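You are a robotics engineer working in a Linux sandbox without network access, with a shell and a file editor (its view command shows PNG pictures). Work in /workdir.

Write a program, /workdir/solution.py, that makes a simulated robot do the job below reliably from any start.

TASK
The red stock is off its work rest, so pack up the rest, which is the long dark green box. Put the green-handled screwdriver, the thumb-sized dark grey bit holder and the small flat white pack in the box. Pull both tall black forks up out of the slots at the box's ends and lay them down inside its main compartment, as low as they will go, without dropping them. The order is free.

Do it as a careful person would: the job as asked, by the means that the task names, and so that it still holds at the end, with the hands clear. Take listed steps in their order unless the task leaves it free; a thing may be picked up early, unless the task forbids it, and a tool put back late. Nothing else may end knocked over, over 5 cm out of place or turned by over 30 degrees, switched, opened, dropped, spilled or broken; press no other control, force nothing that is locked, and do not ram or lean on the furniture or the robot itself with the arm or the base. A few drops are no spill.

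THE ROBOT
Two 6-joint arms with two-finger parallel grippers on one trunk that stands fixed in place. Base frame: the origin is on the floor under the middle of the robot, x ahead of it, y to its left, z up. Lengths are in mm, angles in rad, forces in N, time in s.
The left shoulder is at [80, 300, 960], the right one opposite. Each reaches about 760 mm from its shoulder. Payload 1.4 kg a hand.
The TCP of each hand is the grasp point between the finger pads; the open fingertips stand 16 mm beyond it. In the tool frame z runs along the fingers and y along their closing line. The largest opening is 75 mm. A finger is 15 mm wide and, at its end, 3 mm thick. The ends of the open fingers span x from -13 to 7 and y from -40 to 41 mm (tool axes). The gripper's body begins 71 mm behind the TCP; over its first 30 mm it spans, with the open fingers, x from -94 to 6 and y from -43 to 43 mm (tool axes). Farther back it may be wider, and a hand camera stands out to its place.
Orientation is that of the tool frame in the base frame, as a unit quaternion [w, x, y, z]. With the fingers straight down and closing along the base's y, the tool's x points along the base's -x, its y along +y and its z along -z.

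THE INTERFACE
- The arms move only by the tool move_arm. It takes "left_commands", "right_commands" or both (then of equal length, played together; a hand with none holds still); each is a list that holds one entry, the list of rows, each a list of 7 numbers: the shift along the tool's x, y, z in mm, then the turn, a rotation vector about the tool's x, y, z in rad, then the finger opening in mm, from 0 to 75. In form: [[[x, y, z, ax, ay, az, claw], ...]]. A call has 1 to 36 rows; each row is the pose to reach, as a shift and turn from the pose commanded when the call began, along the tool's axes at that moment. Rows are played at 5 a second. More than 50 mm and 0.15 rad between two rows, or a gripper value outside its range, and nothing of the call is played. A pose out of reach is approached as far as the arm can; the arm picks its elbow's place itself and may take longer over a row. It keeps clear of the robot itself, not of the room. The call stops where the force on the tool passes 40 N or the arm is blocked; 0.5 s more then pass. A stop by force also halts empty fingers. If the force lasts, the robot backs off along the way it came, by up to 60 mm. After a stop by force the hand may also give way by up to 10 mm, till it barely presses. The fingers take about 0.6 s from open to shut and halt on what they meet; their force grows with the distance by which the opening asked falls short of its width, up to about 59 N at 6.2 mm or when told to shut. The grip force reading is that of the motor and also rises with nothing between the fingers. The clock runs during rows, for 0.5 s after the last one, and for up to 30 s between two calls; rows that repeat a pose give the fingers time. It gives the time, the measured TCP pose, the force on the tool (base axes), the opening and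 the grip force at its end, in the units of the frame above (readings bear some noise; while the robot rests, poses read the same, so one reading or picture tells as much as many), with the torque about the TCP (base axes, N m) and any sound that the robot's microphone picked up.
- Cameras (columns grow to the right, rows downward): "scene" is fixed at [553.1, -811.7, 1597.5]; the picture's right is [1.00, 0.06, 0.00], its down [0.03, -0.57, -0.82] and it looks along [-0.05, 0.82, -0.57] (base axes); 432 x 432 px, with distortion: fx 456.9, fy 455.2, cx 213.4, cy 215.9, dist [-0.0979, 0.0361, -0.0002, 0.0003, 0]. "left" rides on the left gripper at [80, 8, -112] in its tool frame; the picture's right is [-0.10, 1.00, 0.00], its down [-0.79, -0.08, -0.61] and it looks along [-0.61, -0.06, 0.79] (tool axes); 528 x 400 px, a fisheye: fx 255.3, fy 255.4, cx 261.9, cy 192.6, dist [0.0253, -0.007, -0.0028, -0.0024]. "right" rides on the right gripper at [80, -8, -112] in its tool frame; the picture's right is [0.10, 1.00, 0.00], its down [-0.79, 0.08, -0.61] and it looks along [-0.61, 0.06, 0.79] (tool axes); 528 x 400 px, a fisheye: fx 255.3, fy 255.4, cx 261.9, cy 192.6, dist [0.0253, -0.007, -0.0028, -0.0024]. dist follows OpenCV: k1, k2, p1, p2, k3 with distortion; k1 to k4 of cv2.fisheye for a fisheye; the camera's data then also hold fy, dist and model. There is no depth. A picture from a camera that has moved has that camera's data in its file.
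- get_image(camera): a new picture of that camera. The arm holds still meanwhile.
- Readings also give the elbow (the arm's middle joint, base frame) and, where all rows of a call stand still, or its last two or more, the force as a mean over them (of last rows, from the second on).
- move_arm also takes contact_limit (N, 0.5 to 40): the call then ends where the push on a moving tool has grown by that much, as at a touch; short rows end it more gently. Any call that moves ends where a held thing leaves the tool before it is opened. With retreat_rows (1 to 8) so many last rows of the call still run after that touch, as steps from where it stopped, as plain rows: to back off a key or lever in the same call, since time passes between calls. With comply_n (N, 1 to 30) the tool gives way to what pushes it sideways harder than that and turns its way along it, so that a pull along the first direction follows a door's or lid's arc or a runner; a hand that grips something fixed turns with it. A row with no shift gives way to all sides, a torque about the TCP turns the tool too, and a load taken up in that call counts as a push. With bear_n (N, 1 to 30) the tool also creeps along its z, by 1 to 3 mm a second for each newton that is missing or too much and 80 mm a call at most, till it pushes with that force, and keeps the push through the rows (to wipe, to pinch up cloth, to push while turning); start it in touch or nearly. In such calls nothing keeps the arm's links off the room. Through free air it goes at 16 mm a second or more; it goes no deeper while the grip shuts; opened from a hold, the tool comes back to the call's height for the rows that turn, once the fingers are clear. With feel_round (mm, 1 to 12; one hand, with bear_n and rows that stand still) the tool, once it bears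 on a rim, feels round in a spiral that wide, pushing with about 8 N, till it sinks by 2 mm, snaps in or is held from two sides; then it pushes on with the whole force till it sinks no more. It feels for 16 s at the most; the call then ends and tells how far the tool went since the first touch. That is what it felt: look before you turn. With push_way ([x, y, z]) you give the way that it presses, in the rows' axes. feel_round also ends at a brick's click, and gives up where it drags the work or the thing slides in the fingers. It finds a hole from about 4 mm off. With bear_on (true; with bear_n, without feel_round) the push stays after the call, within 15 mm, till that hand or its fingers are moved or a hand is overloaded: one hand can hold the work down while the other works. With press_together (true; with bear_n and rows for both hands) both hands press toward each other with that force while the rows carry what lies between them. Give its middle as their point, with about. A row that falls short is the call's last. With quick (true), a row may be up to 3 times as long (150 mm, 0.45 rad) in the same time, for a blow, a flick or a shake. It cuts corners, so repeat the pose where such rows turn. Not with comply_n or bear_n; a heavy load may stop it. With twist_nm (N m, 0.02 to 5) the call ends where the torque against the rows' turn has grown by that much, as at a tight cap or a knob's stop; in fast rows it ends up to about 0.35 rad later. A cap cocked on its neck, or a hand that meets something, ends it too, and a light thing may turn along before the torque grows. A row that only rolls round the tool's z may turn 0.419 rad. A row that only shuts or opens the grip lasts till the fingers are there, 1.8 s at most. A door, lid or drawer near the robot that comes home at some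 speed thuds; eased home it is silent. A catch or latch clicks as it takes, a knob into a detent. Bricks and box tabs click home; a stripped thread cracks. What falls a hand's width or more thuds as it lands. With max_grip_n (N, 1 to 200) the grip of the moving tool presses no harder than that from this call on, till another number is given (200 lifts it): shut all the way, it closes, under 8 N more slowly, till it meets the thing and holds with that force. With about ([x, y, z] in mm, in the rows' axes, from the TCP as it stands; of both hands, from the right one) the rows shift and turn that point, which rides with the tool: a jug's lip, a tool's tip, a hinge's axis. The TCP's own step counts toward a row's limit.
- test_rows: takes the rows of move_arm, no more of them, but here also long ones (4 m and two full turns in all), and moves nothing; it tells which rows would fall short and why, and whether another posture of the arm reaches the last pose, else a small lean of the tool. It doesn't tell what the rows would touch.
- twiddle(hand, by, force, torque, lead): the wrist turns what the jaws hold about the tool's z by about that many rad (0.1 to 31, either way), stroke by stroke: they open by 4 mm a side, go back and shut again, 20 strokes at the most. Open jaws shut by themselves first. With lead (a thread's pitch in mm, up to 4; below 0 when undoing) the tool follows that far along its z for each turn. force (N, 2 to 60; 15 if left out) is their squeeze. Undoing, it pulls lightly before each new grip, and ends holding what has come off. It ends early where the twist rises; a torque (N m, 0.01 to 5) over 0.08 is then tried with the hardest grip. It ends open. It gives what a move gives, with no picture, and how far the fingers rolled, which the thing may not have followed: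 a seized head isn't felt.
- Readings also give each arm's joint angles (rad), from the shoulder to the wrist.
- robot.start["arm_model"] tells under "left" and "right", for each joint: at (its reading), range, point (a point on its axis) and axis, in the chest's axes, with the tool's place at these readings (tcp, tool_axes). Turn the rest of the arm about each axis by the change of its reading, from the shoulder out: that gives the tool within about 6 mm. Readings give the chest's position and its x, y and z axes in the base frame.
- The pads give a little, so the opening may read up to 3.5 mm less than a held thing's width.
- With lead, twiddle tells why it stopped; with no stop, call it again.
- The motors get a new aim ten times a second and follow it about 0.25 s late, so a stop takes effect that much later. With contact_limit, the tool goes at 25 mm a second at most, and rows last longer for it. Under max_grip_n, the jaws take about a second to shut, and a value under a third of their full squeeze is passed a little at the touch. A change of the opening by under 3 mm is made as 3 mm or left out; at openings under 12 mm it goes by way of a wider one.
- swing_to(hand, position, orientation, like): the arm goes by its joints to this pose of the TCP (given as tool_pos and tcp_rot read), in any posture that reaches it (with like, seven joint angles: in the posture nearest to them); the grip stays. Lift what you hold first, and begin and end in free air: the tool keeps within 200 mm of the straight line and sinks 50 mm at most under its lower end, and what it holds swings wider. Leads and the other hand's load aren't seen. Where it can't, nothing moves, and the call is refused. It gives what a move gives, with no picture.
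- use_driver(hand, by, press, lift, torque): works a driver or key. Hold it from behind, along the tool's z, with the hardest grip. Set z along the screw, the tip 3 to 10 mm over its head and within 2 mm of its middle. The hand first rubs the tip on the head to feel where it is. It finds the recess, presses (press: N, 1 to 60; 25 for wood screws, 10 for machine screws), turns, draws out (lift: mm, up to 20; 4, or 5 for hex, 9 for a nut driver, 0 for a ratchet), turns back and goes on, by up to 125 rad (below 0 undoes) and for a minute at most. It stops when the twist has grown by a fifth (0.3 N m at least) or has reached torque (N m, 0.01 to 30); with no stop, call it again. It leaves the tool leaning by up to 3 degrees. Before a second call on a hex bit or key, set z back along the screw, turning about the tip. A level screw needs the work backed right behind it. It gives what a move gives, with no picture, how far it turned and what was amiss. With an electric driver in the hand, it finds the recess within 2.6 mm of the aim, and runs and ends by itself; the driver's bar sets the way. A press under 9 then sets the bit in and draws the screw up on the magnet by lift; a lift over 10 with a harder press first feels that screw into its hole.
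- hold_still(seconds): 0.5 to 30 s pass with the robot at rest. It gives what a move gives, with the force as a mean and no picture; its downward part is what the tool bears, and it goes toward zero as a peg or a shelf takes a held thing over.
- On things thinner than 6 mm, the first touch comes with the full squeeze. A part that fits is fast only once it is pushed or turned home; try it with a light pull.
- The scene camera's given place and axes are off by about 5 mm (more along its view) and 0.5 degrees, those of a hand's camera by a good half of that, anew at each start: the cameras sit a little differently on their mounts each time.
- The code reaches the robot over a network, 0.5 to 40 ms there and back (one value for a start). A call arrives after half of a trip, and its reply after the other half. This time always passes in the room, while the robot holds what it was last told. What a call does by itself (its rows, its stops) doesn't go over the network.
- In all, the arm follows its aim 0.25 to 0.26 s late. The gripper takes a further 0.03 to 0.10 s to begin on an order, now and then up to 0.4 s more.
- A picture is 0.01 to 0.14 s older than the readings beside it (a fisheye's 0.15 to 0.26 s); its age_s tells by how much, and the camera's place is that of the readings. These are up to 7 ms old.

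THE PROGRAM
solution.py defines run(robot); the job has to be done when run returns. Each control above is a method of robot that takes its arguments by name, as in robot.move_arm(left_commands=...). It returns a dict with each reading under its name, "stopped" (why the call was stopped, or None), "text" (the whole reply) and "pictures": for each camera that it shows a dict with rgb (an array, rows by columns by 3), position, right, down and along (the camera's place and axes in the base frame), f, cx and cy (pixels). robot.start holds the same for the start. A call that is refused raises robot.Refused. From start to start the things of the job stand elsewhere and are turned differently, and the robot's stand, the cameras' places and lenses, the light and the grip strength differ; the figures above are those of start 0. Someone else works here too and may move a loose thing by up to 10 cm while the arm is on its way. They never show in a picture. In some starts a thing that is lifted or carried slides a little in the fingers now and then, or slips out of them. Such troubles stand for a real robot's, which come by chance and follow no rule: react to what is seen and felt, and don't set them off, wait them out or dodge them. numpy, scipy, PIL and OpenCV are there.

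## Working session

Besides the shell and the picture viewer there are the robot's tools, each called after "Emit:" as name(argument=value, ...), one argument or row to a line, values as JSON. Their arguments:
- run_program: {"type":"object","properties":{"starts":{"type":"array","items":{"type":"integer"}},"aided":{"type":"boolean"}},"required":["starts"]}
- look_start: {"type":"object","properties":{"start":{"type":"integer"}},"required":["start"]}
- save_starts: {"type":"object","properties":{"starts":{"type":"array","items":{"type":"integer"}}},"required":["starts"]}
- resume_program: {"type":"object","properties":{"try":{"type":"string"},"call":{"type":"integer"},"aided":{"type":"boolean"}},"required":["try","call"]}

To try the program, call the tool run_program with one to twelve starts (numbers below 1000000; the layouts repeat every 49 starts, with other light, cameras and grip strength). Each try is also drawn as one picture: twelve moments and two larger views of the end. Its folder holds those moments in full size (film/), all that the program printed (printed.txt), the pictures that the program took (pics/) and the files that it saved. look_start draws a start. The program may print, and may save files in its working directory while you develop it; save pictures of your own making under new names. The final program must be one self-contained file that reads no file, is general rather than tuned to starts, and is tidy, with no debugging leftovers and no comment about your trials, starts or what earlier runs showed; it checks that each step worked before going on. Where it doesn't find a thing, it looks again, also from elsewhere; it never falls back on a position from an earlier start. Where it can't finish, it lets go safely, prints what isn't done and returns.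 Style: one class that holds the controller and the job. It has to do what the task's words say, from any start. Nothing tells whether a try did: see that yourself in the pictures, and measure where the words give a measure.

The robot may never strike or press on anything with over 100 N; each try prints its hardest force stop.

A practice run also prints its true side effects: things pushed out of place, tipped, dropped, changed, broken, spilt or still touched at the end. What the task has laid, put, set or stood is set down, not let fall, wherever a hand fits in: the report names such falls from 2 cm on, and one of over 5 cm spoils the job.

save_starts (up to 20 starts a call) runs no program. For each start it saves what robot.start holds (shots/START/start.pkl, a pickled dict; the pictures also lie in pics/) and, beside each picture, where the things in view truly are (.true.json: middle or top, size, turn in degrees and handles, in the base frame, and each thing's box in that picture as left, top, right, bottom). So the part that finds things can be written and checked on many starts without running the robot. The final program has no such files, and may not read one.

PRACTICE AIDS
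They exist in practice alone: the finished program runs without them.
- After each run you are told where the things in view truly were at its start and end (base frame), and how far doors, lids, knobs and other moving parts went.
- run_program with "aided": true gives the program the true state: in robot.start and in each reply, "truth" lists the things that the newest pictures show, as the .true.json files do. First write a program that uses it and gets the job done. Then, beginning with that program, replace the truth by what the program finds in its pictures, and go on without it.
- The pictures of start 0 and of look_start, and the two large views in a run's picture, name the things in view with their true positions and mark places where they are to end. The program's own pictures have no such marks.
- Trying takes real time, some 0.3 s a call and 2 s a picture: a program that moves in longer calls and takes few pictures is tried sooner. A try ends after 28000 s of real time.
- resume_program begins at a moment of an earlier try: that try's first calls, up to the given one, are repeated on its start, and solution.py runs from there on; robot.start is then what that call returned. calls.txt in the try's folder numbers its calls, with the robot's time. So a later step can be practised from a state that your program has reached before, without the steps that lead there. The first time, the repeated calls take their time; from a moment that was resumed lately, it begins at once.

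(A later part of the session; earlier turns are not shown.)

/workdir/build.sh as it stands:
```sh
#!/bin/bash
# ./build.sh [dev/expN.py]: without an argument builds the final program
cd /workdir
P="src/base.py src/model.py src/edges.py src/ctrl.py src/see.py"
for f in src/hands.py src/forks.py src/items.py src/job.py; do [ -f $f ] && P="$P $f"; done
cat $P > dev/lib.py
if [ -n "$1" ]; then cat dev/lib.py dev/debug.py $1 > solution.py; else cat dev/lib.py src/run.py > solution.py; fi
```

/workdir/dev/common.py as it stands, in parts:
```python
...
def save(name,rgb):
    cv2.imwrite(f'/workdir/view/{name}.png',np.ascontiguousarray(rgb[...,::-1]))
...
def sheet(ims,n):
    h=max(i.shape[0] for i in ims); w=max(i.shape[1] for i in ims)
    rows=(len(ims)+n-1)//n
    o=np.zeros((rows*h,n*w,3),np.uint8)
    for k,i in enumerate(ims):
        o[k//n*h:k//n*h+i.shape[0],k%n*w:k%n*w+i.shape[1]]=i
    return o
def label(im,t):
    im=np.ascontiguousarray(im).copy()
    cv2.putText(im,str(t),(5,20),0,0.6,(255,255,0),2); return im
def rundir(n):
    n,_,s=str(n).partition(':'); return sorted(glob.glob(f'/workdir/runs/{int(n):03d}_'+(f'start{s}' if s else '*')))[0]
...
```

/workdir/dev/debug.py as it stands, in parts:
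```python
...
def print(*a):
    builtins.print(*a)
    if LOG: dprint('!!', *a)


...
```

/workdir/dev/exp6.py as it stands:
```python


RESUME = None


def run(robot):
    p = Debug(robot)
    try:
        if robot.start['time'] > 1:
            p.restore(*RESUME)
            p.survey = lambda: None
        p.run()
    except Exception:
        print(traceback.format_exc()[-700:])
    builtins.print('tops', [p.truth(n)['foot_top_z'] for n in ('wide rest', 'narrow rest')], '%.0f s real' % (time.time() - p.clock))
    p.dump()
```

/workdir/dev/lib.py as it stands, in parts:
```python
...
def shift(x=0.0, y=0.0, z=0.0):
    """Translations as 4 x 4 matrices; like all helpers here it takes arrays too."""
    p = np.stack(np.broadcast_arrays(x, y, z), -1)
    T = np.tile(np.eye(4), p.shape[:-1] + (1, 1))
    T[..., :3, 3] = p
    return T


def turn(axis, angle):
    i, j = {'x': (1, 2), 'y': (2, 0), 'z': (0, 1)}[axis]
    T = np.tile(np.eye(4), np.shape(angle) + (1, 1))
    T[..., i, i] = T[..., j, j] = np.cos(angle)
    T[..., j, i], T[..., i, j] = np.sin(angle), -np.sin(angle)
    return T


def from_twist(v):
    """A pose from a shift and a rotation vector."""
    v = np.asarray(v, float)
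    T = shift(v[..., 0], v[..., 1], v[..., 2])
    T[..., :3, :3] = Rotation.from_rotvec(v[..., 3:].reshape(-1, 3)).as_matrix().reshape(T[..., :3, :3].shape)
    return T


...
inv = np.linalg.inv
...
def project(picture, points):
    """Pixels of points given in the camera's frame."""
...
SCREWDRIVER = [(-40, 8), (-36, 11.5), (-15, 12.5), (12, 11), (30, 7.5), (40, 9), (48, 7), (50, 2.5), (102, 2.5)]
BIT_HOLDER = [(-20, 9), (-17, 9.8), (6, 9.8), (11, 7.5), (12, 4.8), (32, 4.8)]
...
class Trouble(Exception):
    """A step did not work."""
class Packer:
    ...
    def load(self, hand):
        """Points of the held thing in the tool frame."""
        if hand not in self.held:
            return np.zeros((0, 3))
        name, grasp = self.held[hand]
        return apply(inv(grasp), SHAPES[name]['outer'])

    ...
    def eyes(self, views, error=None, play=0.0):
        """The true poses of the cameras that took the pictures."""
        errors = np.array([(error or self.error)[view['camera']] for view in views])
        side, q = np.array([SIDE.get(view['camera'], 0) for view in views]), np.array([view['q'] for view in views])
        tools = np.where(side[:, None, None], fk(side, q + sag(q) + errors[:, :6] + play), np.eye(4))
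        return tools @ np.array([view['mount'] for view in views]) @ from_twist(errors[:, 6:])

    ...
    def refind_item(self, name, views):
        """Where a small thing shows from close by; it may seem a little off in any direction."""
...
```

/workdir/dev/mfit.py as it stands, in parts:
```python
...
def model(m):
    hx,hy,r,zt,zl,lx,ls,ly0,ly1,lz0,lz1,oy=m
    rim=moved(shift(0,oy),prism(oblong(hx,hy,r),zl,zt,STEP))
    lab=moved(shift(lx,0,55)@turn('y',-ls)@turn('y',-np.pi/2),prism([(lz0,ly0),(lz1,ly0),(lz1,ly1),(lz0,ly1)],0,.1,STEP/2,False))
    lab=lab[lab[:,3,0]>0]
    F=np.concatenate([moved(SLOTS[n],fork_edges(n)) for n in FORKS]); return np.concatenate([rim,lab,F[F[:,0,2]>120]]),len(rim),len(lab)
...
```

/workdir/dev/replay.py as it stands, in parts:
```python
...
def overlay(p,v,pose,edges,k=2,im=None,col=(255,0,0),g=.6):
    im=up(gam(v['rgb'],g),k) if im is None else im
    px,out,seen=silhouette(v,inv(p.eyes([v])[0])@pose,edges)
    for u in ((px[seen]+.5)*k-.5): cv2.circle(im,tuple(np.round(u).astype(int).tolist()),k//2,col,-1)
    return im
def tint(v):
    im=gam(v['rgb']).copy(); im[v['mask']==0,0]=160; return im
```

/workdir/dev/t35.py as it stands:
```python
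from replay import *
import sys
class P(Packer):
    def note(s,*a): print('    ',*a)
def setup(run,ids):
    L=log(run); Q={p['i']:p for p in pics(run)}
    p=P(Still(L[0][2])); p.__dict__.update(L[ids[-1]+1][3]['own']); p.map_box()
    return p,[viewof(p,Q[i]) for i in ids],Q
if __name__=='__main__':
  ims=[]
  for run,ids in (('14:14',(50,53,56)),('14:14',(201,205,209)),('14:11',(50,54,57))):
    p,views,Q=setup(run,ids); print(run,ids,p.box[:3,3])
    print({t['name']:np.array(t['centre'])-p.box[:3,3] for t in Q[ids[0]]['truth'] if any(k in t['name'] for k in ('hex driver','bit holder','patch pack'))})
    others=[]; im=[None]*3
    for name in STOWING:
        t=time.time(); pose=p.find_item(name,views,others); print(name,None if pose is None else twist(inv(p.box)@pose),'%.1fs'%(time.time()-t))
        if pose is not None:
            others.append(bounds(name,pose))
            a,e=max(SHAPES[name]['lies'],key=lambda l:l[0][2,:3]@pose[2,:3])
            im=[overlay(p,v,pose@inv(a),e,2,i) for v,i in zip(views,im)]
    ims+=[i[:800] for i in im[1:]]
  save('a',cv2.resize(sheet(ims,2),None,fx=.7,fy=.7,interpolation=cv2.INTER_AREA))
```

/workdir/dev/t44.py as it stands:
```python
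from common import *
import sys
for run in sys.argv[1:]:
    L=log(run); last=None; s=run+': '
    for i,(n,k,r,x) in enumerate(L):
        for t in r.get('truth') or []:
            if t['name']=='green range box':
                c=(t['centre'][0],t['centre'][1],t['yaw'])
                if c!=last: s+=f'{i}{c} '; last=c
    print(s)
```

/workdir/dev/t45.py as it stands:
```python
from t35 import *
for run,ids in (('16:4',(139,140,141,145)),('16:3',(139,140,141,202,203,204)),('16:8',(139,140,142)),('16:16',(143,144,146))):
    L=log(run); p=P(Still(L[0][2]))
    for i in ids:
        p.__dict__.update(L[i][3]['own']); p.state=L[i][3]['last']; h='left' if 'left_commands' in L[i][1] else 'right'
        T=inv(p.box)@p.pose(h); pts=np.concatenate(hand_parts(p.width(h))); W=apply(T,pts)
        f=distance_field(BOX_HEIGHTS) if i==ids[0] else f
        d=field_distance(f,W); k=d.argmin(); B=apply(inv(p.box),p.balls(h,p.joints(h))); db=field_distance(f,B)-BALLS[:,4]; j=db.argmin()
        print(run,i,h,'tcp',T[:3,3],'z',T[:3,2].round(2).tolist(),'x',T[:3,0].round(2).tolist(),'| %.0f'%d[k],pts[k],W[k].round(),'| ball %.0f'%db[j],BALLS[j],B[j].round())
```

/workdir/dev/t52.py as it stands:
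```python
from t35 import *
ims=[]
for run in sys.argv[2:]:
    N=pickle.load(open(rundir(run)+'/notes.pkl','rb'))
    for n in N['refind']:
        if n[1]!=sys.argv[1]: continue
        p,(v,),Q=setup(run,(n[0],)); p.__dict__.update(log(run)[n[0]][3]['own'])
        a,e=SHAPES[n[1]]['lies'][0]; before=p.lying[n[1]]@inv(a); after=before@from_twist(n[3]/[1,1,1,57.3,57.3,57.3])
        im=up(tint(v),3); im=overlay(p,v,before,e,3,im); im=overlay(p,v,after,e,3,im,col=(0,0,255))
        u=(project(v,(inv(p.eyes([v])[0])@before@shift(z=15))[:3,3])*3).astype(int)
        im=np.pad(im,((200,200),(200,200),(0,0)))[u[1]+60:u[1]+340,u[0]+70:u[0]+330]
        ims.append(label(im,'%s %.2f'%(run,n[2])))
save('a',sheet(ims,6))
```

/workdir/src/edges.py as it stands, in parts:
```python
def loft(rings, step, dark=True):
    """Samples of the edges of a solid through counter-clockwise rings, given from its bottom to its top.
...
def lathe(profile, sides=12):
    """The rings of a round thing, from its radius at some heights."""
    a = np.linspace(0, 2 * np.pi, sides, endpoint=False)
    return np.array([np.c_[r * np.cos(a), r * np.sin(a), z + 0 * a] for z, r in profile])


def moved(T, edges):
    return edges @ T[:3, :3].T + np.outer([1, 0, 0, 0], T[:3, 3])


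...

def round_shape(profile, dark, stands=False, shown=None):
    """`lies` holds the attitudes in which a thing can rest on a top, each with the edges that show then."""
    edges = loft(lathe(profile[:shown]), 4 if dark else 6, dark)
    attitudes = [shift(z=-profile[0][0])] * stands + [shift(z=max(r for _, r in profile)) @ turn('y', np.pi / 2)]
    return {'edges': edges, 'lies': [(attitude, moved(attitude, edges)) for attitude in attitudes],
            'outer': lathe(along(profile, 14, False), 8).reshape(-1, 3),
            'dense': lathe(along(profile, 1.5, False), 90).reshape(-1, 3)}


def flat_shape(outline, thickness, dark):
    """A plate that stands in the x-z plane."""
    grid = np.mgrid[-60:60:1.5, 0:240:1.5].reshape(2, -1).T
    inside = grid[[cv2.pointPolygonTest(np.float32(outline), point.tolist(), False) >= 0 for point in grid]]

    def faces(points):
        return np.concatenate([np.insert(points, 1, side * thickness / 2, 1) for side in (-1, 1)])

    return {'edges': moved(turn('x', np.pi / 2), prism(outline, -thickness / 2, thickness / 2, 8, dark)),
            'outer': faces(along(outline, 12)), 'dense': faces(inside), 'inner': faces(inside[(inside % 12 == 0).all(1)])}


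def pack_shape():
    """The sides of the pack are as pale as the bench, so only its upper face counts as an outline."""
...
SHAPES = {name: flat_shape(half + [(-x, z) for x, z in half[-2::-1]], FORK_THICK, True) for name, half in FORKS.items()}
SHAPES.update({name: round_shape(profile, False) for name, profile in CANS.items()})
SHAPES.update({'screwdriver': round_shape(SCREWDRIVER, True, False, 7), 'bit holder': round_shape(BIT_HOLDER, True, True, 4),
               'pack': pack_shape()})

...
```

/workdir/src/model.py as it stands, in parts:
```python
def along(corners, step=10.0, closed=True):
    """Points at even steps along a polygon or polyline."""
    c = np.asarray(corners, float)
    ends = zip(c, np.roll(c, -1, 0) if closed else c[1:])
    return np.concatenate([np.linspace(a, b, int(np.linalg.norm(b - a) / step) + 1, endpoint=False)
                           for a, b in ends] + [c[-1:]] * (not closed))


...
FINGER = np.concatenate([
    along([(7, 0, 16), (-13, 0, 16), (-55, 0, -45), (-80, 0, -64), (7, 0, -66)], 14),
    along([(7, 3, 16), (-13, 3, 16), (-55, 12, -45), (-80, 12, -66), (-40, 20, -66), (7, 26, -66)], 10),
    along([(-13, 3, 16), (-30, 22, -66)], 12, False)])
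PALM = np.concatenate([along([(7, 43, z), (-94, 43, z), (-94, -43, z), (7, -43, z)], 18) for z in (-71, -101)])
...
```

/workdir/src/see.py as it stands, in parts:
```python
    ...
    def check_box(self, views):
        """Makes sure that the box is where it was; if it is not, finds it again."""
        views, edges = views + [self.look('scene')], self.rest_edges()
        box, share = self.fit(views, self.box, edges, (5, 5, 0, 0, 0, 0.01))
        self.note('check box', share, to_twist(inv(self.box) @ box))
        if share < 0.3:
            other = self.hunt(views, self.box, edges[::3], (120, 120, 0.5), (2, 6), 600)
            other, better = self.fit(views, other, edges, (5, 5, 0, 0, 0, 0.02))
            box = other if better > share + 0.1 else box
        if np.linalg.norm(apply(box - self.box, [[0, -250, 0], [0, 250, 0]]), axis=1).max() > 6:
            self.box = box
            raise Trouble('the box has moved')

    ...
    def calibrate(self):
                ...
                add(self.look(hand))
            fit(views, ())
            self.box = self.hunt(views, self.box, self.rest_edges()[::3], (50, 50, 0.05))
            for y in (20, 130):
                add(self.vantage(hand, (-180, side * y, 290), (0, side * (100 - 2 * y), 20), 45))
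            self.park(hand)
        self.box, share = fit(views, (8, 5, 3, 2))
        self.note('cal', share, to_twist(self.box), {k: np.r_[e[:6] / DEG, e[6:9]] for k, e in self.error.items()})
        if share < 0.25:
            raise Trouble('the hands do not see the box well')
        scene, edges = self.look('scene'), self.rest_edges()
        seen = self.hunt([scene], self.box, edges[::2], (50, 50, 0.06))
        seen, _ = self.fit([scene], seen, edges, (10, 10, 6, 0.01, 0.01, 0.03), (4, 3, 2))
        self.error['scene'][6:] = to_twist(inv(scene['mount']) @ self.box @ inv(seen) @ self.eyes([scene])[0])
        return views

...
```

View /workdir/start0/pics/000_scene.png

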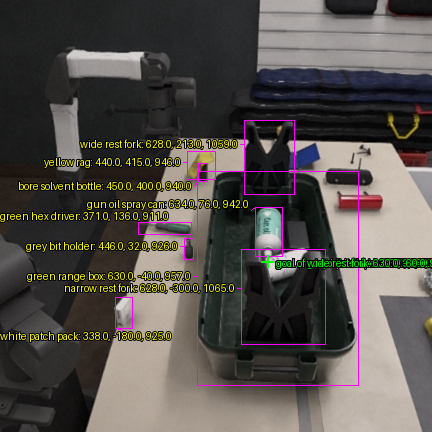

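```bash
cd /workdir; python - <<'E'
import re
s=open('src/model.py').read()
s=s.replace("""    along([(7, 0, 16), (-13, 0, 16), (-55, 0, -45), (-80, 0, -64), (7, 0, -66)], 14),
    along([(7, 3, 16), (-13, 3, 16), (-55, 12, -45), (-80, 12, -66), (-40, 20, -66), (7, 26, -66)], 10),
""","""    along([(7, 0, 16), (-13, 0, 16), (-80, 0, -50), (-92, 0, -66), (7, 0, -66)], 14),
    along([(7, 3, 16), (-13, 3, 16), (-80, 10, -50), (-92, 12, -66), (-40, 20, -66), (7, 26, -66)], 10),
""")
open('src/model.py','w').write(s)
E
./build.sh dev/exp6.py; cd dev; python t45.py; python t44.py 16:3 16:4 16:8 16:16 16:9 16:37 16:24 16:5
```

```text
16:4 139 left tcp [-216.    23.1   31.4] z [0.45, 0.02, -0.89] x [-0.89, -0.02, -0.45] | 32 [-84.  -33.3 -55.3] [-165.   -9.  118.] | ball 53 [   3.  -44.    0. -120.   33.] [-231.   22.  158.]
16:4 140 left tcp [-204.2   22.1   27.9] z [0.43, 0.01, -0.9] x [-0.9, -0.01, -0.43] | 18 [-86.  -22.6 -58. ] [-151.   -1.  117.] | ball 47 [   3.  -44.    0. -120.   33.] [-216.   21.  155.]
16:4 141 left tcp [-203.5   21.7   24.9] z [0.38, 0.01, -0.93] x [-0.93, 0.01, -0.38] | 11 [-88.   34.  -60.7] [-145.   54.  115.] | ball 45 [   3.  -44.    0. -120.   33.] [-208.   20.  153.]
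16:4 145 left tcp [-196.    23.3   19.2] z [0.39, -0.01, -0.92] x [-0.92, 0.0, -0.39] | 4 [-92.   22.4 -66. ] [-137.   46.  116.] | ball 42 [   3.  -44.    0. -120.   33.] [-202.   24.  147.]
16:3 139 left tcp [-172.2  -57.2   36.6] z [0.59, -0.12, -0.8] x [-0.78, 0.18, -0.61] | 2 [-66.6  31.1 -36.8] [-136.  -34.  107.] | ball 48 [   3.  -44.    0. -120.   33.] [-209.  -51.  159.]
16:3 140 left tcp [-169.7  -59.5   36.8] z [0.61, -0.14, -0.78] x [-0.76, 0.18, -0.62] | 0 [-66.6  31.1 -36.8] [-134.  -36.  107.] | ball 48 [   3.  -44.    0. -120.   33.] [-209.  -51.  158.]
16:3 141 left tcp [-167.1  -61.6   36.3] z [0.61, -0.15, -0.78] x [-0.76, 0.17, -0.63] | -2 [-66.6  31.1 -36.8] [-132.  -37.  107.] | ball 47 [   3.  -44.    0. -120.   33.] [-207.  -51.  157.]
16:3 202 left tcp [-186.   -59.    22.9] z [0.55, 0.02, -0.83] x [-0.83, -0.0, -0.55] | 13 [-84.  -33.2 -55.3] [-146.  -93.  115.] | ball 43 [   3.  -44.    0. -120.   33.] [-215.  -61.  147.]
16:3 203 left tcp [-178.   -57.8   22.1] z [0.55, 0.01, -0.84] x [-0.84, 0.01, -0.55] | 4 [-80.   32.5 -50. ] [-138.  -27.  108.] | ball 42 [   3.  -44.    0. -120.   33.] [-207.  -59.  147.]
16:3 204 left tcp [-178.2  -58.    21.9] z [0.54, 0.01, -0.84] x [-0.84, 0.02, -0.54] | 4 [-80.   32.5 -50. ] [-138.  -27.  108.] | ball 42 [   3.  -44.    0. -120.   33.] [-206.  -59.  147.]
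16:8 139 left tcp [-178.1  -66.8   30.3] z [0.51, -0.01, -0.86] x [-0.86, 0.03, -0.51] | 1 [-80.   32.8 -50. ] [-134.  -35.  114.] | ball 46 [   3.  -44.    0. -120.   33.] [-201.  -66.  156.]
16:8 140 left tcp [-176.1  -67.4   30.3] z [0.52, -0.01, -0.86] x [-0.86, 0.02, -0.52] | 1 [-80.   32.8 -50. ] [-132.  -36.  114.] | ball 46 [   3.  -44.    0. -120.   33.] [-200.  -67.  156.]
16:8 142 left tcp [-173.4  -65.7   30.5] z [0.52, -0.01, -0.85] x [-0.85, 0.03, -0.52] | -1 [-73.3  19.5 -43.4] [-133.  -48.  106.] | ball 45 [   3.  -44.    0. -120.   33.] [-199.  -66.  156.]
16:16 143 left tcp [-186.4   60.8   28.8] z [0.46, 0.0, -0.89] x [-0.89, 0.01, -0.46] | 4 [-80.  32. -50.] [-138.   92.  110.] | ball 46 [   3.  -44.    0. -120.   33.] [-202.   60.  156.]
16:16 144 left tcp [-186.6   60.3   28.2] z [0.44, 0.0, -0.9] x [-0.9, 0.01, -0.44] | 3 [-84.   32.7 -55.3] [-136.   92.  115.] | ball 46 [   3.  -44.    0. -120.   33.] [-201.   60.  155.]
16:16 146 left tcp [-181.6   61.7   28.3] z [0.46, -0.0, -0.89] x [-0.89, 0.01, -0.46] | -1 [-80.  32. -50.] [-133.   93.  110.] | ball 44 [   3.  -44.    0. -120.   33.] [-198.   62.  155.]
16:3: 0(630.0, 60.0, -90.0) 140(631.0, 60.0, -90.0) 141(633.0, 60.0, -90.0) 203(634.0, 60.0, -90.0) 204(634.0, 60.0, -89.0) 205(635.0, 59.0, -89.0) 206(636.0, 59.0, -89.0) 
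16:4: 0(630.0, 110.0, -90.0) 141(631.0, 110.0, -90.0) 142(634.0, 110.0, -91.0) 143(635.0, 110.0, -91.0) 145(636.0, 110.0, -91.0) 
16:8: 0(680.0, 110.0, -90.0) 140(681.0, 110.0, -90.0) 142(682.0, 110.0, -90.0) 
16:16: 0(680.0, 160.0, -90.0) 144(681.0, 160.0, -90.0) 146(683.0, 160.0, -90.0) 147(684.0, 160.0, -91.0) 
16:9: 0(680.0, 160.0, -90.0) 
16:37: 0(680.0, 10.0, -90.0) 
16:24: 0(680.0, -90.0, -90.0) 
16:5: 0(630.0, -40.0, -90.0) 
```

```bash
cd /workdir; grep -h "# release\|# item\|lowered\|hand over" runs/016_start4/debug.txt runs/016_start9/debug.txt runs/016_start24/debug.txt runs/016_start5/debug.txt| cut -c1-170
```

```text
   # item screwdriver left -13.745267890538162 [ 260.5    3.5    1.3    1.4    6.9   -0.9 -106.8   70.8  -12.7  -39.5   10.1]
   # lowered 1.2222343816227357
   # item bit holder left -2.617619552600961 [-255.6   23.3   13.1    4.8    1.6  -69.5  140.7   -2.2   -0.     1.3    1. ]
   # item bit holder left -1.0439573026352926 [-308.7   56.2    6.2    0.7    6.8  -69.9  111.4   53.1   -0.1    0.3    1. ]
   # lowered 1.640212979747289
   # item pack left -2.2493193133329026 [-175.7   28.3   27.    10.9    0.2  -62.6  150.1    8.9    0.     0.2    1. ]
   # lowered 3.467844134963138
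   # release wide fork left 1.0 -85.86144759699717 [  4.3 128.8  39.4  21.1  21.6   4.    0.7  14.9  -3.2] [[  20.  -105.    53.9]]
   # release wide fork left -1.0 -136.02672888726292 [  6.1 117.8  39.3  -1.   19.6   4.    0.3   8.7 -22.9] [[ 40.  -70.   91.1]]
   # release wide fork left 1.0 -85.85728188259417 [  4.4 160.   33.9  19.1  21.9   4.    3.5  13.4  -4.8] [[  20.  -105.    53.9]]
   # release wide fork left -1.0 -988.9103322862828 [  6.4  93.6  40.2 -11.9  23.8   4.   -0.2   0.7   0.5] [[ 40.  -70.   91.1]]
   # lowered 1.9332859047195432
   # release narrow fork right 1.0 -112.52876814262682 [  3.4 126.6  30.3  11.3  23.1   4.    0.5  14.9  15.2] [[  10.  -115.    79.2]]
   # release narrow fork right -1.0 -115.23955390646722 [  3.1 102.5  34.8   8.9  24.1   4.  -10.1  18.3   0.2] [[ 10. -90.  86.]]
   # release narrow fork right 1.0 -112.4705548449019 [  3.7 142.1  30.9  43.3  23.1   4.    0.7  15.1  13.7] [[  10.  -115.    79.2]]
   # release narrow fork right -1.0 -117.5335160382702 [  2.  145.6  36.9  24.2  46.    4.  -14.2   5.9  -5.8] [[  0.  -90.   86.2]]
   # lowered 1.9581226391933508
   # item screwdriver left -13.864765310385666 [312.4   0.2   0.6   6.1   6.9  -0.1 -95.1  78.9  -7.3 -40.2   9.7]
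   # lowered 2.1438053305340405
   # item bit holder left -4.78250571832009 [-167.2   28.     8.9    4.9    6.5  -62.8  138.2   -0.1   -0.2    0.     1. ]
   # lowered 4.456354484402092
   # item pack left -2.746020291175938 [-182.5   36.9   21.    16.4    0.   -60.4   71.    -0.5    0.     0.5    1. ]
   # lowered 1.1612442907985367
   # release wide fork left 1.0 -85.81608150599855 [  4.6 129.6  40.2  22.3  21.1   4.    4.1  14.9  -1.2] [[  20.  -105.    53.6]]
   # release wide fork left -1.0 -126.26590942427198 [  6.7 117.1  41.9   1.2  19.9   4.1 -10.9  10.   -5.4] [[ 40.  -75.   91.1]]
   # release wide fork left 1.0 -85.6732384958331 [ 3.4 53.1 36.7 33.2 29.7  4.  -9.4 22.9 14.5] [[  10.  -110.    52.9]]
   # release wide fork left -1.0 -713.4835877899301 [  7.  157.9  33.8  -1.5  25.1   4.   -1.6  -2.   -2.3] [[ 40.  -75.   91.1]]
   # lowered 2.505585494318696
   # release narrow fork right 1.0 -167.11444998107515 [  1.3 121.5  41.8  -1.5  22.   16.3   6.2  13.6  22.9] [[ -10.  -115.    78.1]]
   # release narrow fork right -1.0 -119.28294035286339 [ 5.4 85.4 35.5 16.5 24.2  5.9 -6.9  4.3  5.7] [[ 30.  -85.   86.9]]
   # release narrow fork right 1.0 -446.88579009664994 [ 1.2 82.  29.4 18.8 23.6  4.   9.8  1.7 20.1] [[ -10.  -115.    78.1]]
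   # release narrow fork right -1.0 -119.16007106150354 [  5.2 111.5  30.4  27.3  24.1   5.7  -5.    5.3   3.9] [[ 30.  -85.   86.9]]
   # lowered 3.3988399424695093
   # item screwdriver right -14.967311007177464 [288.5  51.4  -0.   -5.2   7.   18.3 -75.7  53.2  -6.2 -11.1   6.8]
   # lowered 1.203214338750337
   # item bit holder right -23.280615624959047 [-97.9  42.6  27.2   5.    6.9 -52.6  30.   -5.7   6.3   1.2  16.7]
   # item bit holder left -24.60734417352817 [206.5  47.  -15.3   4.6   7.  -52.3 148.2  -4.   -4.4   5.2  17. ]
   # lowered 6.561873469105081
   # item pack right -19.5005640425505 [-118.    44.3   16.1   17.     0.4  -57.6   71.7   -7.2   10.7    0.3   13. ]
   # item pack left -8.197750282726497 [241.3  41.2 -25.   16.9   0.6 -56.8 148.1  -5.4  -5.6   0.3   3.9]
   # lowered 1.2530542705407792
   # release wide fork left 1.0 -260.2756332636321 [  0.3 155.6  34.9  19.4  19.9  35.3   5.8  -7.4  -5.9] [[ -20. -110.   50.]]
   # release wide fork left -1.0 -2309.518185295245 [  6.4 142.2  28.4 -30.   33.9   4.   17.   -0.4   0.1] [[ 40.  -70.   90.9]]
   # release wide fork left 1.0 -554.5667611420632 [  0.3  94.3  39.9   9.   32.9  19.4 -22.4  22.9 -15.6] [[ -20. -110.   50.]]
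   # release wide fork left -1.0 -5224.997731075579 [  6.2 158.6  34.2  -4.6  27.9   4.    0.1  -0.1   0. ] [[ 40.  -70.   90.9]]
   # release wide fork right 1.0 -85.10926935990133 [  3.5 148.7  36.8 -16.8  30.2   4.  -10.   21.1  11.2] [[  10.  -110.    52.6]]
   # release wide fork right -1.0 -85.13635671738818 [ 4.5 46.7 22.1 -2.8 23.6  4.  -4.3 18.5  3.3] [[  20.  -100.    55.5]]
   # hand over -17.015842635707237 [-260.    76.3  270.9  -16.4   -0.5   44. ]
   # release wide fork right 1.0 -85.34882621589901 [ 3.6 50.1 39.3 36.4 35.3  4.  -9.2 16.2  8.6] [[  10.  -110.    52.6]]
   # release wide fork right -1.0 -91.91592056294189 [  4.9  90.6  40.9 -15.5  31.3   4.   -2.4  14.3   2.3] [[  20.  -100.    55.5]]
   # lowered 1.6017421836742969
   # release narrow fork right 1.0 -111.47545327316402 [  1.9 134.3  24.7  14.2  24.3   4.    2.   20.7   5.7] [[ -10.  -115.    77.8]]
   # release narrow fork right -1.0 -116.32053406196482 [  2.8  90.4  32.6  16.9  28.    4.  -11.   19.5   5.2] [[  0.  -85.   86.6]]
   # release narrow fork right 1.0 -111.51191960597713 [  1.7 150.2  37.3 -24.7  23.7   4.    2.8  22.9   4.5] [[ -10.  -115.    77.8]]
   # release narrow fork right -1.0 -118.90742538052899 [  0.3 119.2  41.5  39.2  37.8   4.  -11.4  20.8   7.8] [[-20.  -80.   88.1]]
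   # lowered 1.8473602356808416
   # item screwdriver right -9.624495024966608 [-196.8  -12.7   -3.6    4.7    7.   -42.9 -104.1   94.3   -1.1  -11.4    2.4]
   # lowered 1.5252327989857069
   # item bit holder left -2.844015314781849 [ 57.4  24.3  -6.3   5.    2.6 -68.2 150.4  -0.1  -0.4   0.    1. ]
   # lowered 1.9460182816181768
   # item pack right -3.0072533725047266 [-110.4   37.9   25.2   17.     0.   -58.1   30.    -2.4    1.3    0.1    1. ]
   # lowered 1.4771206336344633
   # release wide fork left 1.0 -85.7638733703847 [  4.4 140.3  39.   20.7  24.1   4.3 -15.7  21.9  -2.1] [[  20.  -110.    53.5]]
   # release wide fork left -1.0 -963.4314667670883 [  1.6 111.7  32.9  -0.2  17.4  17.2  -6.4  -7.1 -15.8] [[-10.  -95.   57.5]]
   # release wide fork left 1.0 -86.7674924620979 [  4.1  69.8  39.6  43.2  24.4   4.  -17.9  22.9  -2.2] [[  20.  -110.    53.5]]
   # release wide fork left -1.0 -6091.631387067538 [ 6.3 65.6 34.9 -6.3 40.8  4.  -3.7 -0.8 -2.4] [[ 40.  -95.   92.3]]
   # lowered 2.3549088581374638
   # release narrow fork right 1.0 -112.34057505733449 [  1.9 132.1  26.6  15.2  23.2   4.    3.8  21.8   1.2] [[ -10.  -115.    78.8]]
   # release narrow fork right -1.0 -116.90130915808405 [ 3.5 95.8 34.  12.4 26.1  4.  -6.5 17.6  5.7] [[ 10.  -85.   87.6]]
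   # release narrow fork right 1.0 -112.28898897963299 [ 1.8 60.  34.7 13.4 23.   4.   1.7 21.4  0.4] [[ -10.  -115.    78.8]]
   # release narrow fork right -1.0 -118.96984071018036 [  1.2 150.4  23.2   7.5  52.3   4.   -6.5   5.9  -2. ] [[-10.  -85.   87.6]]
   # lowered 1.2589545882941882
```

```bash
cd /workdir; cat dev/replay.py dev/t42.py dev/t26.py; cd dev; python t52.py 'bit holder' 16:3 16:4 16:8 16:16 16:9 16:37 16:24 16:5 15:11 15:14
```

```text
import time
from common import *
from lib import *
np.set_printoptions(precision=1,suppress=True,linewidth=200)
class Still:
    """answers get_image from given pictures"""
    def __init__(s,start): s.start=start; s.pics=start['pictures']
    def hold_still(s,**k): return {}
    def get_image(s,camera): return dict(pictures={camera:s.pics[camera]})
def viewof(p,pic):
    p.state=pic['state']; p.robot.pics={pic['cam']:pic}; return p.look(pic['cam'])
def show(p):
    for c,w in p.error.items(): print('  ',c,w[:6]/DEG,'mount',w[6:9],w[9:]/DEG)
def twist(T): return to_twist(T)*[1,1,1,1/DEG,1/DEG,1/DEG]
def overlay(p,v,pose,edges,k=2,im=None,col=(255,0,0),g=.6):
    im=up(gam(v['rgb'],g),k) if im is None else im
    px,out,seen=silhouette(v,inv(p.eyes([v])[0])@pose,edges)
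    for u in ((px[seen]+.5)*k-.5): cv2.circle(im,tuple(np.round(u).astype(int).tolist()),k//2,col,-1)
    return im
def tint(v):
    im=gam(v['rgb']).copy(); im[v['mask']==0,0]=160; return im
from t35 import *
def sweeps(run):
    L=log(run); out=[]; Q=[i for i,(n,k,r,x) in enumerate(L) if n=='get_image']
    N=pickle.load(open(rundir(run)+'/notes.pkl','rb'))
    for c in sorted({n[0] for n in N['candidate']}):
        k=Q.index(c); out.append(Q[k-4:k+1])
    return out
def truths(Q,ids):
    T={}
    for i in ids:
        for t in Q[i]['truth']: T[t['name']]=t
    return T
if __name__=='__main__':
  for run in sys.argv[1:]:
    for ids in sweeps(run)[:4]:
        p,views,Q=setup(run,ids); p.blocks={}; C=[]; p.note=lambda *a: C.append(a)
        T=truths(Q,ids); b=np.array(T['green range box']['centre'])*[1,1,0]; t=time.time(); s=f'{run} {ids[-1]}: '
        for name,true in zip(ITEMS,('green hex driver','grey bit holder','white patch pack')):
            if name in p.packed: continue
            C.clear(); pose=p.find_item(name,views)
            want=np.array(T[true]['centre'])-b+([24,-6,0] if name=='screwdriver' else 0)
            good=[c[2] for c in C if np.linalg.norm(c[4][:2]-want[:2])<8 and (c[5][2]>.9 or name=='screwdriver')]
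            near=[c[2] for c in C if np.linalg.norm(c[4][:2]-want[:2])<40 and c[2] not in good]
            far=[c[2] for c in C if np.linalg.norm(c[4][:2]-want[:2])>=40]
            s+='%s %.2f/%.2f/%.2f %s | '%(name[:4],max(good+[0]),max(near+[0]),max(far+[0]),'NONE' if pose is None else (inv(p.box)@pose)[:2,3]-want[:2])
            if pose is not None: p.blocks[name]=bounds(name,pose)
        print(s,'%.0fs'%(time.time()-t),flush=True)
from replay import *
import sys
def lying(x,y,yaw,r): return shift(x,y,12+r)@turn('z',yaw*DEG)@turn('y',np.pi/2)
def truepose(name,T):
    t=T[{'screwdriver':'green hex driver','bit holder':'grey bit holder','pack':'white patch pack'}[name]]; c=t['centre']
    if name=='screwdriver': return shift(c[0]+31,c[1],912.5)@turn('y',-np.pi/2)
    return shift(c[0],c[1],900)@turn('z',(t['yaw']+90)*DEG)@SHAPES[name]['lies'][0][0]
def desc(T): z=T[:3,2]; return '%s axis az %4.0f el %3.0f'%(np.round(T[:3,3]),np.arctan2(z[1],z[0])/DEG,np.arcsin(z[2]*.999)/DEG)
if __name__=='__main__':
  for n in [14,11,9,0,3,37][int(sys.argv[1])::2]:
    d,T=load(n); p=Packer(Still(d)); p.box=shift(*T['green range box']['centre'][:2],900)
    p.packed={'degreaser':lying(24.8,1.6,26,26),'oil can':lying(0,112.5,-93,30.5)}; p.map_box()
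    wide=shift(20,-110,52)@turn('x',15*DEG)@turn('x',-np.pi/2)@shift(z=-100)
    p.spared={'wide fork':wide}
    for name in sys.argv[2:]:
        if name!='screwdriver':
            p.packed.update({'wide fork':wide,'narrow fork':shift(-8,0,28)@wide}); p.spared={}; p.standing={}; p.map_box()
        pose=truepose(name,T)
        for hand in SIDE:
            t=time.time(); P=p.plan_item(hand,name,pose); X=P['X']; A=pose@P['grasp']; B=p.box@P['rest']@P['grasp']
            print(n,p.box[:2,3],name[:4],hand[0],'%4.0f'%P['value'],'along %3.0f depth %1.0f fall %2.0f w %2.0f'%(X[2],X[3],X[9],P['width']),desc(P['rest']),'pick tilt %2.0f place tilt %2.0f'%(np.arccos(-A[2,2])/DEG,np.arccos(-B[2,2])/DEG),'room',np.round(p.room(hand,B,P['width']+14)),'%.0fs'%(time.time()-t),flush=True)
```

View /workdir/view/a.png

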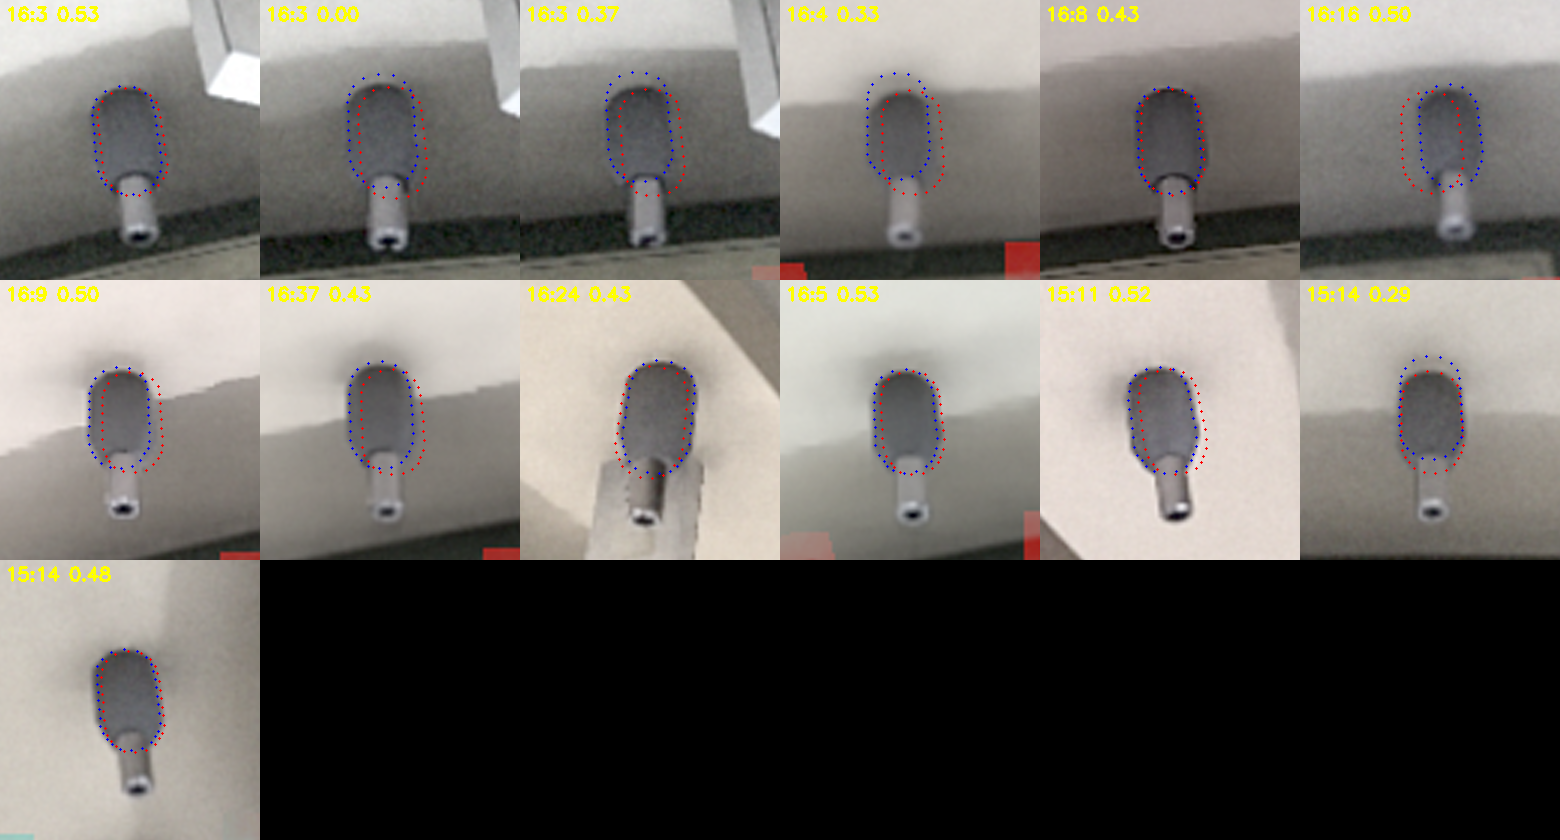

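```bash
cd /workdir; python - <<'E'
s=open('src/edges.py').read()
old=s[s.index("def round_shape("):s.index("def flat_shape(")]
new='''def round_shape(profile, dark, shown=None):
    """`lies` holds the attitudes in which a thing can rest on a top, each with the edges that show then."""
    edges = loft(lathe(profile[:shown]), 4 if dark else 6, dark)
    lying = shift(z=max(r for _, r in profile)) @ turn('y', np.pi / 2)
    return {'edges': edges, 'lies': [(lying, moved(lying, edges))],
            'outer': lathe(along(profile, 14, False), 8).reshape(-1, 3),
            'dense': lathe(along(profile, 1.5, False), 90).reshape(-1, 3)}


def holder_shape():
    """The bit holder can also stand, and then shows its dark socket."""
    shape, upright, top = round_shape(BIT_HOLDER, True, 4), shift(z=-BIT_HOLDER[0][0]), BIT_HOLDER[-1][0]
    socket = loft(lathe([(top - 0.1, 3.0), (top, 3.0)]), 4)
    shape['lies'].insert(0, (upright, moved(upright, np.r_[shape['edges'], socket])))
    return shape


'''
s=s.replace(old,new)
s=s.replace("""SHAPES.update({'screwdriver': round_shape(SCREWDRIVER, True, False, 7), 'bit holder': round_shape(BIT_HOLDER, True, True, 4),
               'pack': pack_shape()})""","""SHAPES.update({'screwdriver': round_shape(SCREWDRIVER, True, 7), 'bit holder': holder_shape(), 'pack': pack_shape()})""")
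open('src/edges.py','w').write(s)
E
./build.sh dev/exp6.py; cd dev; cat > t53.py <<'E'
from t35 import *
ims=[]
for run in sys.argv[2:]:
    N=pickle.load(open(rundir(run)+'/notes.pkl','rb'))
    for n in N['refind']:
        if n[1]!=sys.argv[1]: continue
        p,(v,),Q=setup(run,(n[0],)); p.__dict__.update(log(run)[n[0]][3]['own']); C=[]; p.note=lambda *a: C.append(a)
        try: r=p.refind_item(n[1],[v])
        except Trouble: r=None
        c=C[-1]
        a,e=SHAPES[n[1]]['lies'][0]; before=p.lying[n[1]]@inv(a); after=before@from_twist(c[3]/[1,1,1,57.3,57.3,57.3])
        print(run,'%.2f'%c[2],c[3],None if r is None else (r-p.lying[n[1]])[:3,3])
        im=up(tint(v),3); im=overlay(p,v,before,e,3,im); im=overlay(p,v,after,e,3,im,col=(0,0,255))
        u=(project(v,(inv(p.eyes([v])[0])@before@shift(z=15))[:3,3])*3).astype(int)
        im=np.pad(im,((200,200),(200,200),(0,0)))[u[1]+60:u[1]+340,u[0]+70:u[0]+330]
        ims.append(label(im,'%s %.2f'%(run,c[2])))
save('a',sheet(ims,7))
E
python t53.py 'bit holder' 16:3 16:4 16:8 16:16 16:9 16:37 16:24 16:5 15:11 15:14
```

```text
16:3 0.50 [-1.8 -0.2  0.1 -0.   0.   0. ] [-0.8 -1.3 -0.5]
16:3 0.67 [ 0.5 -3.8  0.1 -0.  -0.  -0. ] [-1.2 -3.1 -1.1]
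16:3 0.36 [-4.3 -0.5  0.1 -0.   0.   0. ] [-1.  -3.6 -1. ]
16:4 0.36 [ 4.   0.5 -0.   0.  -0.   0. ] [-0.5 -4.  -0.2]
16:8 0.52 [-0.8  0.3  0.2 -0.   0.  -0. ] [-0.3 -0.2 -0.3]
16:16 0.48 [ 4.8  3.8  0.3  0.   0.  -0. ] [-0.7  5.9 -0.6]
16:9 0.67 [ 0.8  3.9  0.2  0.  -0.   0. ] [-2.1 -3.1 -0.6]
16:37 0.52 [ 4.5 -1.8 -0.1  0.  -0.  -0. ] [-2.4 -2.8 -1.8]
16:24 0.55 [ 1.7  3.2  0.  -0.  -0.   0. ] [-2.  -0.1 -1.6]
16:5 0.60 [ 1.4 -1.5  0.2 -0.  -0.  -0. ] [-0.6 -1.9 -0.2]
15:11 0.55 [ 4.  -1.   0.2  0.  -0.   0. ] [-2.7  1.7 -1.3]
15:14 0.67 [ 0.2 -0.6  0.2 -0.  -0.   0. ] [-0.1 -0.4 -0.1]
15:14 0.55 [ 0.1  2.4  0.3  0.  -0.  -0. ] [-1.6  0.5 -0.8]
```

View /workdir/view/a.png

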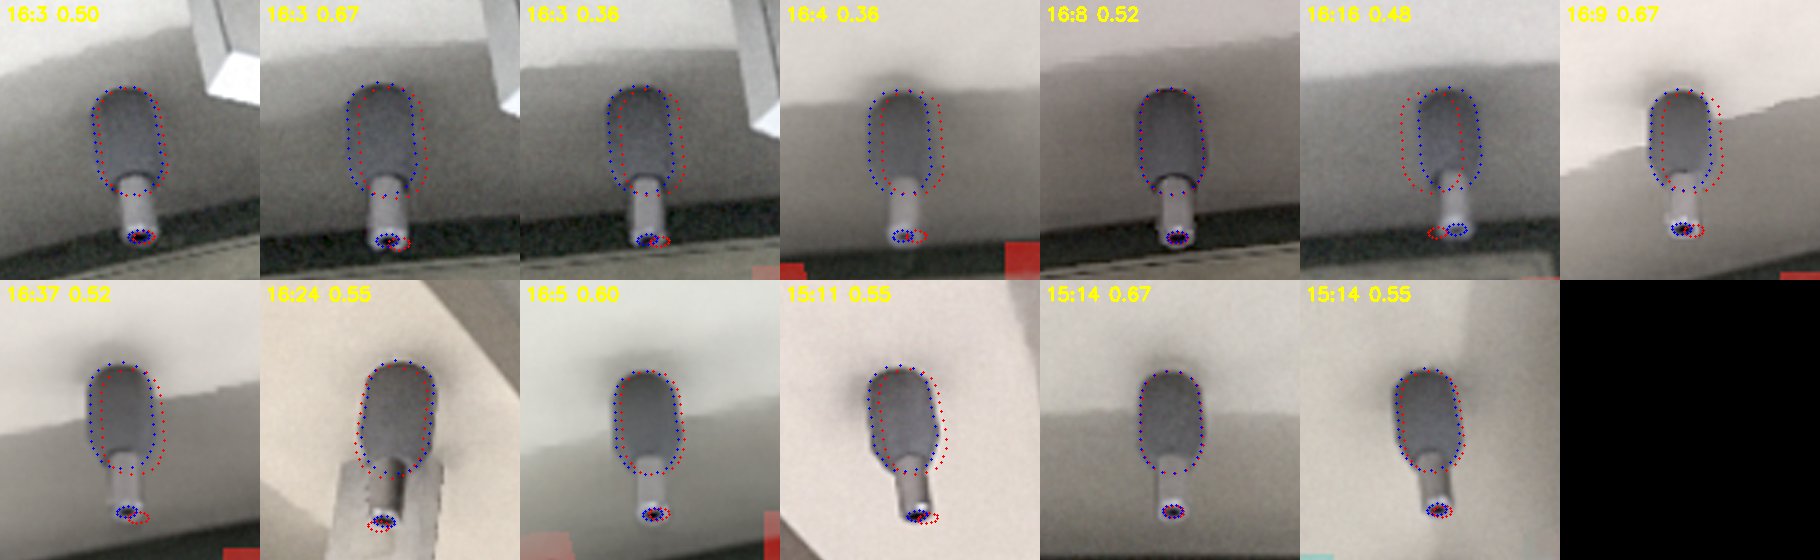

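```bash
cd /workdir; sed -i "s/        if share < 0.3:\n            raise Trouble('it is no longer/XX/" src/see.py; python - <<'E'
s=open('/workdir/src/see.py').read()
s=s.replace("""        if share < 0.3:
            raise Trouble('it is no longer where it was')""","""        if share < 0.25:
            raise Trouble('it is no longer where it was')""")
open('/workdir/src/see.py','w').write(s)
E
./build.sh dev/exp6.py; cd dev; export OMP_NUM_THREADS=1; (python t42.py 16:3 16:4 16:8 16:16 15:0 15:11 > /tmp/a.txt 2>&1 &) ; python t42.py 16:9 16:37 16:24 16:5 15:14 > /tmp/b.txt 2>&1; sleep 20; cat /tmp/a.txt /tmp/b.txt
```

```text
16:3 68: scre 0.71/0.00/0.17 [-0.9 -2. ] | bit  0.00/0.29/0.41 NONE | pack 0.83/0.28/0.27 [-2.6 -1.5] |  9s
16:3 168: bit  0.54/0.32/0.34 [0.2 1.2] | pack 0.88/0.28/0.35 [ 0.9 -1.3] |  5s
16:3 189: bit  0.00/0.40/0.30 NONE | pack 0.00/0.29/0.44 NONE |  5s
16:3 267: pack 0.87/0.32/0.38 [ 1.6 -0.8] |  2s
16:4 68: scre 0.62/0.00/0.21 [ 0.2 -2.8] | bit  0.50/0.23/0.25 [-4.8  2.4] | pack 0.86/0.56/0.40 [-2.4 -0.3] |  7s
16:4 208: pack 0.79/0.49/0.37 [-2.5 -3.1] |  3s
16:8 68: scre 0.65/0.18/0.18 [-0.9  1.7] | bit  0.70/0.30/0.26 [-3.9 -0.7] | pack 0.73/0.00/0.35 [-4.3 -0.4] |  10s
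16:16 69: scre 0.52/0.00/0.19 [-0.6  1. ] | bit  0.56/0.31/0.22 [-3.3 -2.3] | pack 0.85/0.45/0.26 [-3.4 -0.7] |  10s
15:0 69: scre 0.69/0.00/0.23 [ 0.8 -1.4] | bit  0.38/0.27/0.20 NONE | pack 0.74/0.31/0.24 [-2.9  0.5] |  13s
15:0 86: scre 0.67/0.00/0.17 [-1.2 -0.5] | bit  0.00/0.25/0.23 NONE | pack 0.76/0.38/0.35 [-3.1 -0.8] |  15s
15:0 102: scre 0.75/0.00/0.31 [ 3.7 -2.2] | bit  0.55/0.42/0.38 [-1.2  0.5] | pack 0.74/0.35/0.31 [-3.2 -2.7] |  11s
16:9 67: scre 0.79/0.00/0.22 [0.5 0.2] | bit  0.65/0.37/0.26 [-2.6  0.9] | pack 0.83/0.45/0.44 [-3.  -0.9] |  9s
16:37 68: scre 0.71/0.27/0.07 [-0.1  0. ] | bit  0.46/0.22/0.31 [-2.7  1.9] | pack 0.79/0.31/0.35 [-3.1  0.6] |  10s
16:37 141: scre 0.58/0.00/0.17 [-2.2  1.1] | bit  0.60/0.23/0.19 [-2.8  3. ] | pack 0.88/0.37/0.30 [-2.1  2.2] |  10s
16:24 69: scre 0.70/0.00/0.23 [ 0.8 -2.1] | bit  0.47/0.46/0.32 [-3.5 -3.6] | pack 0.74/0.40/0.28 [-3.7 -3.4] |  10s
16:5 68: scre 0.74/0.00/0.16 [-0.7 -3.2] | bit  0.69/0.35/0.27 [-3.9 -1.4] | pack 0.64/0.28/0.28 [-4.2 -2.3] |  11s
15:14 70: scre 0.73/0.00/0.16 [ 0.7 -1.8] | bit  0.66/0.33/0.30 [-1.8 -2.5] | pack 0.86/0.54/0.38 [-2.2 -1.8] |  12s
15:14 144: bit  0.62/0.24/0.25 [-2.4 -1.4] | pack 0.87/0.49/0.36 [-2.7 -1.2] |  10s
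15:14 166: bit  0.67/0.39/0.27 [-2.4 -0.4] | pack 0.86/0.49/0.16 [-2.  -2.3] |  9s
```

```bash
cd /workdir/dev; cat > t54.py <<'E'
from t42 import *
import lib
sh=SHAPES['bit holder']; a,e=sh['lies'][0]; sh['lies'][0]=(a,e[:-24])
print(len(e),e[-26:,0,2])
exec(open('t42.py').read().split("if __name__=='__main__':")[1].replace('\n  ','\n'))
E
export OMP_NUM_THREADS=1; (python t54.py 16:3 16:4 16:8 16:16 15:0 15:11 > /tmp/a.txt 2>&1 &) ; python t54.py 16:9 16:37 16:24 16:5 15:14 > /tmp/b.txt 2>&1; sleep 30; cat /tmp/a.txt /tmp/b.txt | cut -c1-140
```

```text
180 [27.2 29.8 51.9 51.9 51.9 51.9 51.9 51.9 51.9 51.9 51.9 51.9 51.9 51.9 52.  52.  52.  52.  52.  52.  52.  52.  52.  52.  52.  52. ]
16:3 68: scre 0.71/0.00/0.17 [-0.9 -2. ] | bit  0.44/0.29/0.41 [-3.9 -0.5] | pack 0.83/0.28/0.29 [-2.6 -1.5] |  15s
16:3 168: bit  0.57/0.32/0.34 [-0.6  1.4] | pack 0.88/0.28/0.35 [ 0.9 -1.3] |  9s
16:3 189: bit  0.70/0.40/0.26 [-0.4  2.2] | pack 0.00/0.29/0.44 NONE |  9s
16:3 267: pack 0.87/0.32/0.38 [ 1.6 -0.8] |  4s
16:4 68: scre 0.62/0.00/0.21 [ 0.2 -2.8] | bit  0.57/0.23/0.25 [-5.2  2.7] | pack 0.86/0.56/0.40 [-2.4 -0.3] |  15s
16:4 208: pack 0.79/0.49/0.37 [-2.5 -3.1] |  4s
16:8 68: scre 0.65/0.18/0.18 [-0.9  1.7] | bit  0.62/0.30/0.31 [-4.1 -0.6] | pack 0.73/0.00/0.35 [-4.3 -0.4] |  12s
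16:16 69: scre 0.52/0.00/0.19 [-0.6  1. ] | bit  0.57/0.31/0.25 [-3.6 -4.7] | pack 0.85/0.45/0.26 [-3.4 -0.7] |  13s
15:0 69: scre 0.69/0.00/0.23 [ 0.8 -1.4] | bit  0.46/0.27/0.28 [-1.9  2.2] | pack 0.74/0.31/0.24 [-2.9  0.5] |  10s
15:0 86: scre 0.67/0.00/0.17 [-1.2 -0.5] | bit  0.00/0.26/0.23 NONE | pack 0.76/0.38/0.35 [-3.1 -0.8] |  10s
15:0 102: scre 0.75/0.00/0.31 [ 3.7 -2.2] | bit  0.51/0.42/0.38 [-1.7 -0.6] | pack 0.74/0.35/0.31 [-3.2 -2.7] |  10s
t  0.67/0.51/0.30 [-1.5  0.5] | pack 0.79/0.49/0.26 [-1.9 -2.6] |  17s
180 [27.2 29.8 51.9 51.9 51.9 51.9 51.9 51.9 51.9 51.9 51.9 51.9 51.9 51.9 52.  52.  52.  52.  52.  52.  52.  52.  52.  52.  52.  52. ]
16:9 67: scre 0.79/0.00/0.22 [0.5 0.2] | bit  0.55/0.37/0.31 [-4.   1.4] | pack 0.83/0.45/0.44 [-3.  -0.9] |  16s
16:37 68: scre 0.71/0.27/0.07 [-0.1  0. ] | bit  0.41/0.22/0.36 [-3.9  1.6] | pack 0.79/0.31/0.35 [-3.1  0.6] |  12s
16:37 141: scre 0.58/0.00/0.17 [-2.2  1.1] | bit  0.57/0.23/0.24 [-3.2  4. ] | pack 0.88/0.37/0.30 [-2.1  2.2] |  13s
16:24 69: scre 0.70/0.00/0.23 [ 0.8 -2.1] | bit  0.49/0.46/0.32 [-3.6 -4. ] | pack 0.74/0.40/0.28 [-3.7 -3.4] |  13s
16:5 68: scre 0.74/0.00/0.16 [-0.7 -3.2] | bit  0.65/0.35/0.27 [-4.8  0.1] | pack 0.64/0.28/0.28 [-4.2 -2.3] |  12s
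15:14 70: scre 0.73/0.00/0.16 [ 0.7 -1.8] | bit  0.58/0.33/0.30 [-2.5 -3.1] | pack 0.86/0.54/0.38 [-2.2 -1.8] |  12s
15:14 144: bit  0.62/0.24/0.25 [-3.5  0. ] | pack 0.87/0.49/0.36 [-2.7 -1.2] |  9s
15:14 166: bit  0.66/0.39/0.27 [-2.9  0.1] | pack 0.86/0.49/0.19 [-2.  -2.3] |  9s
```

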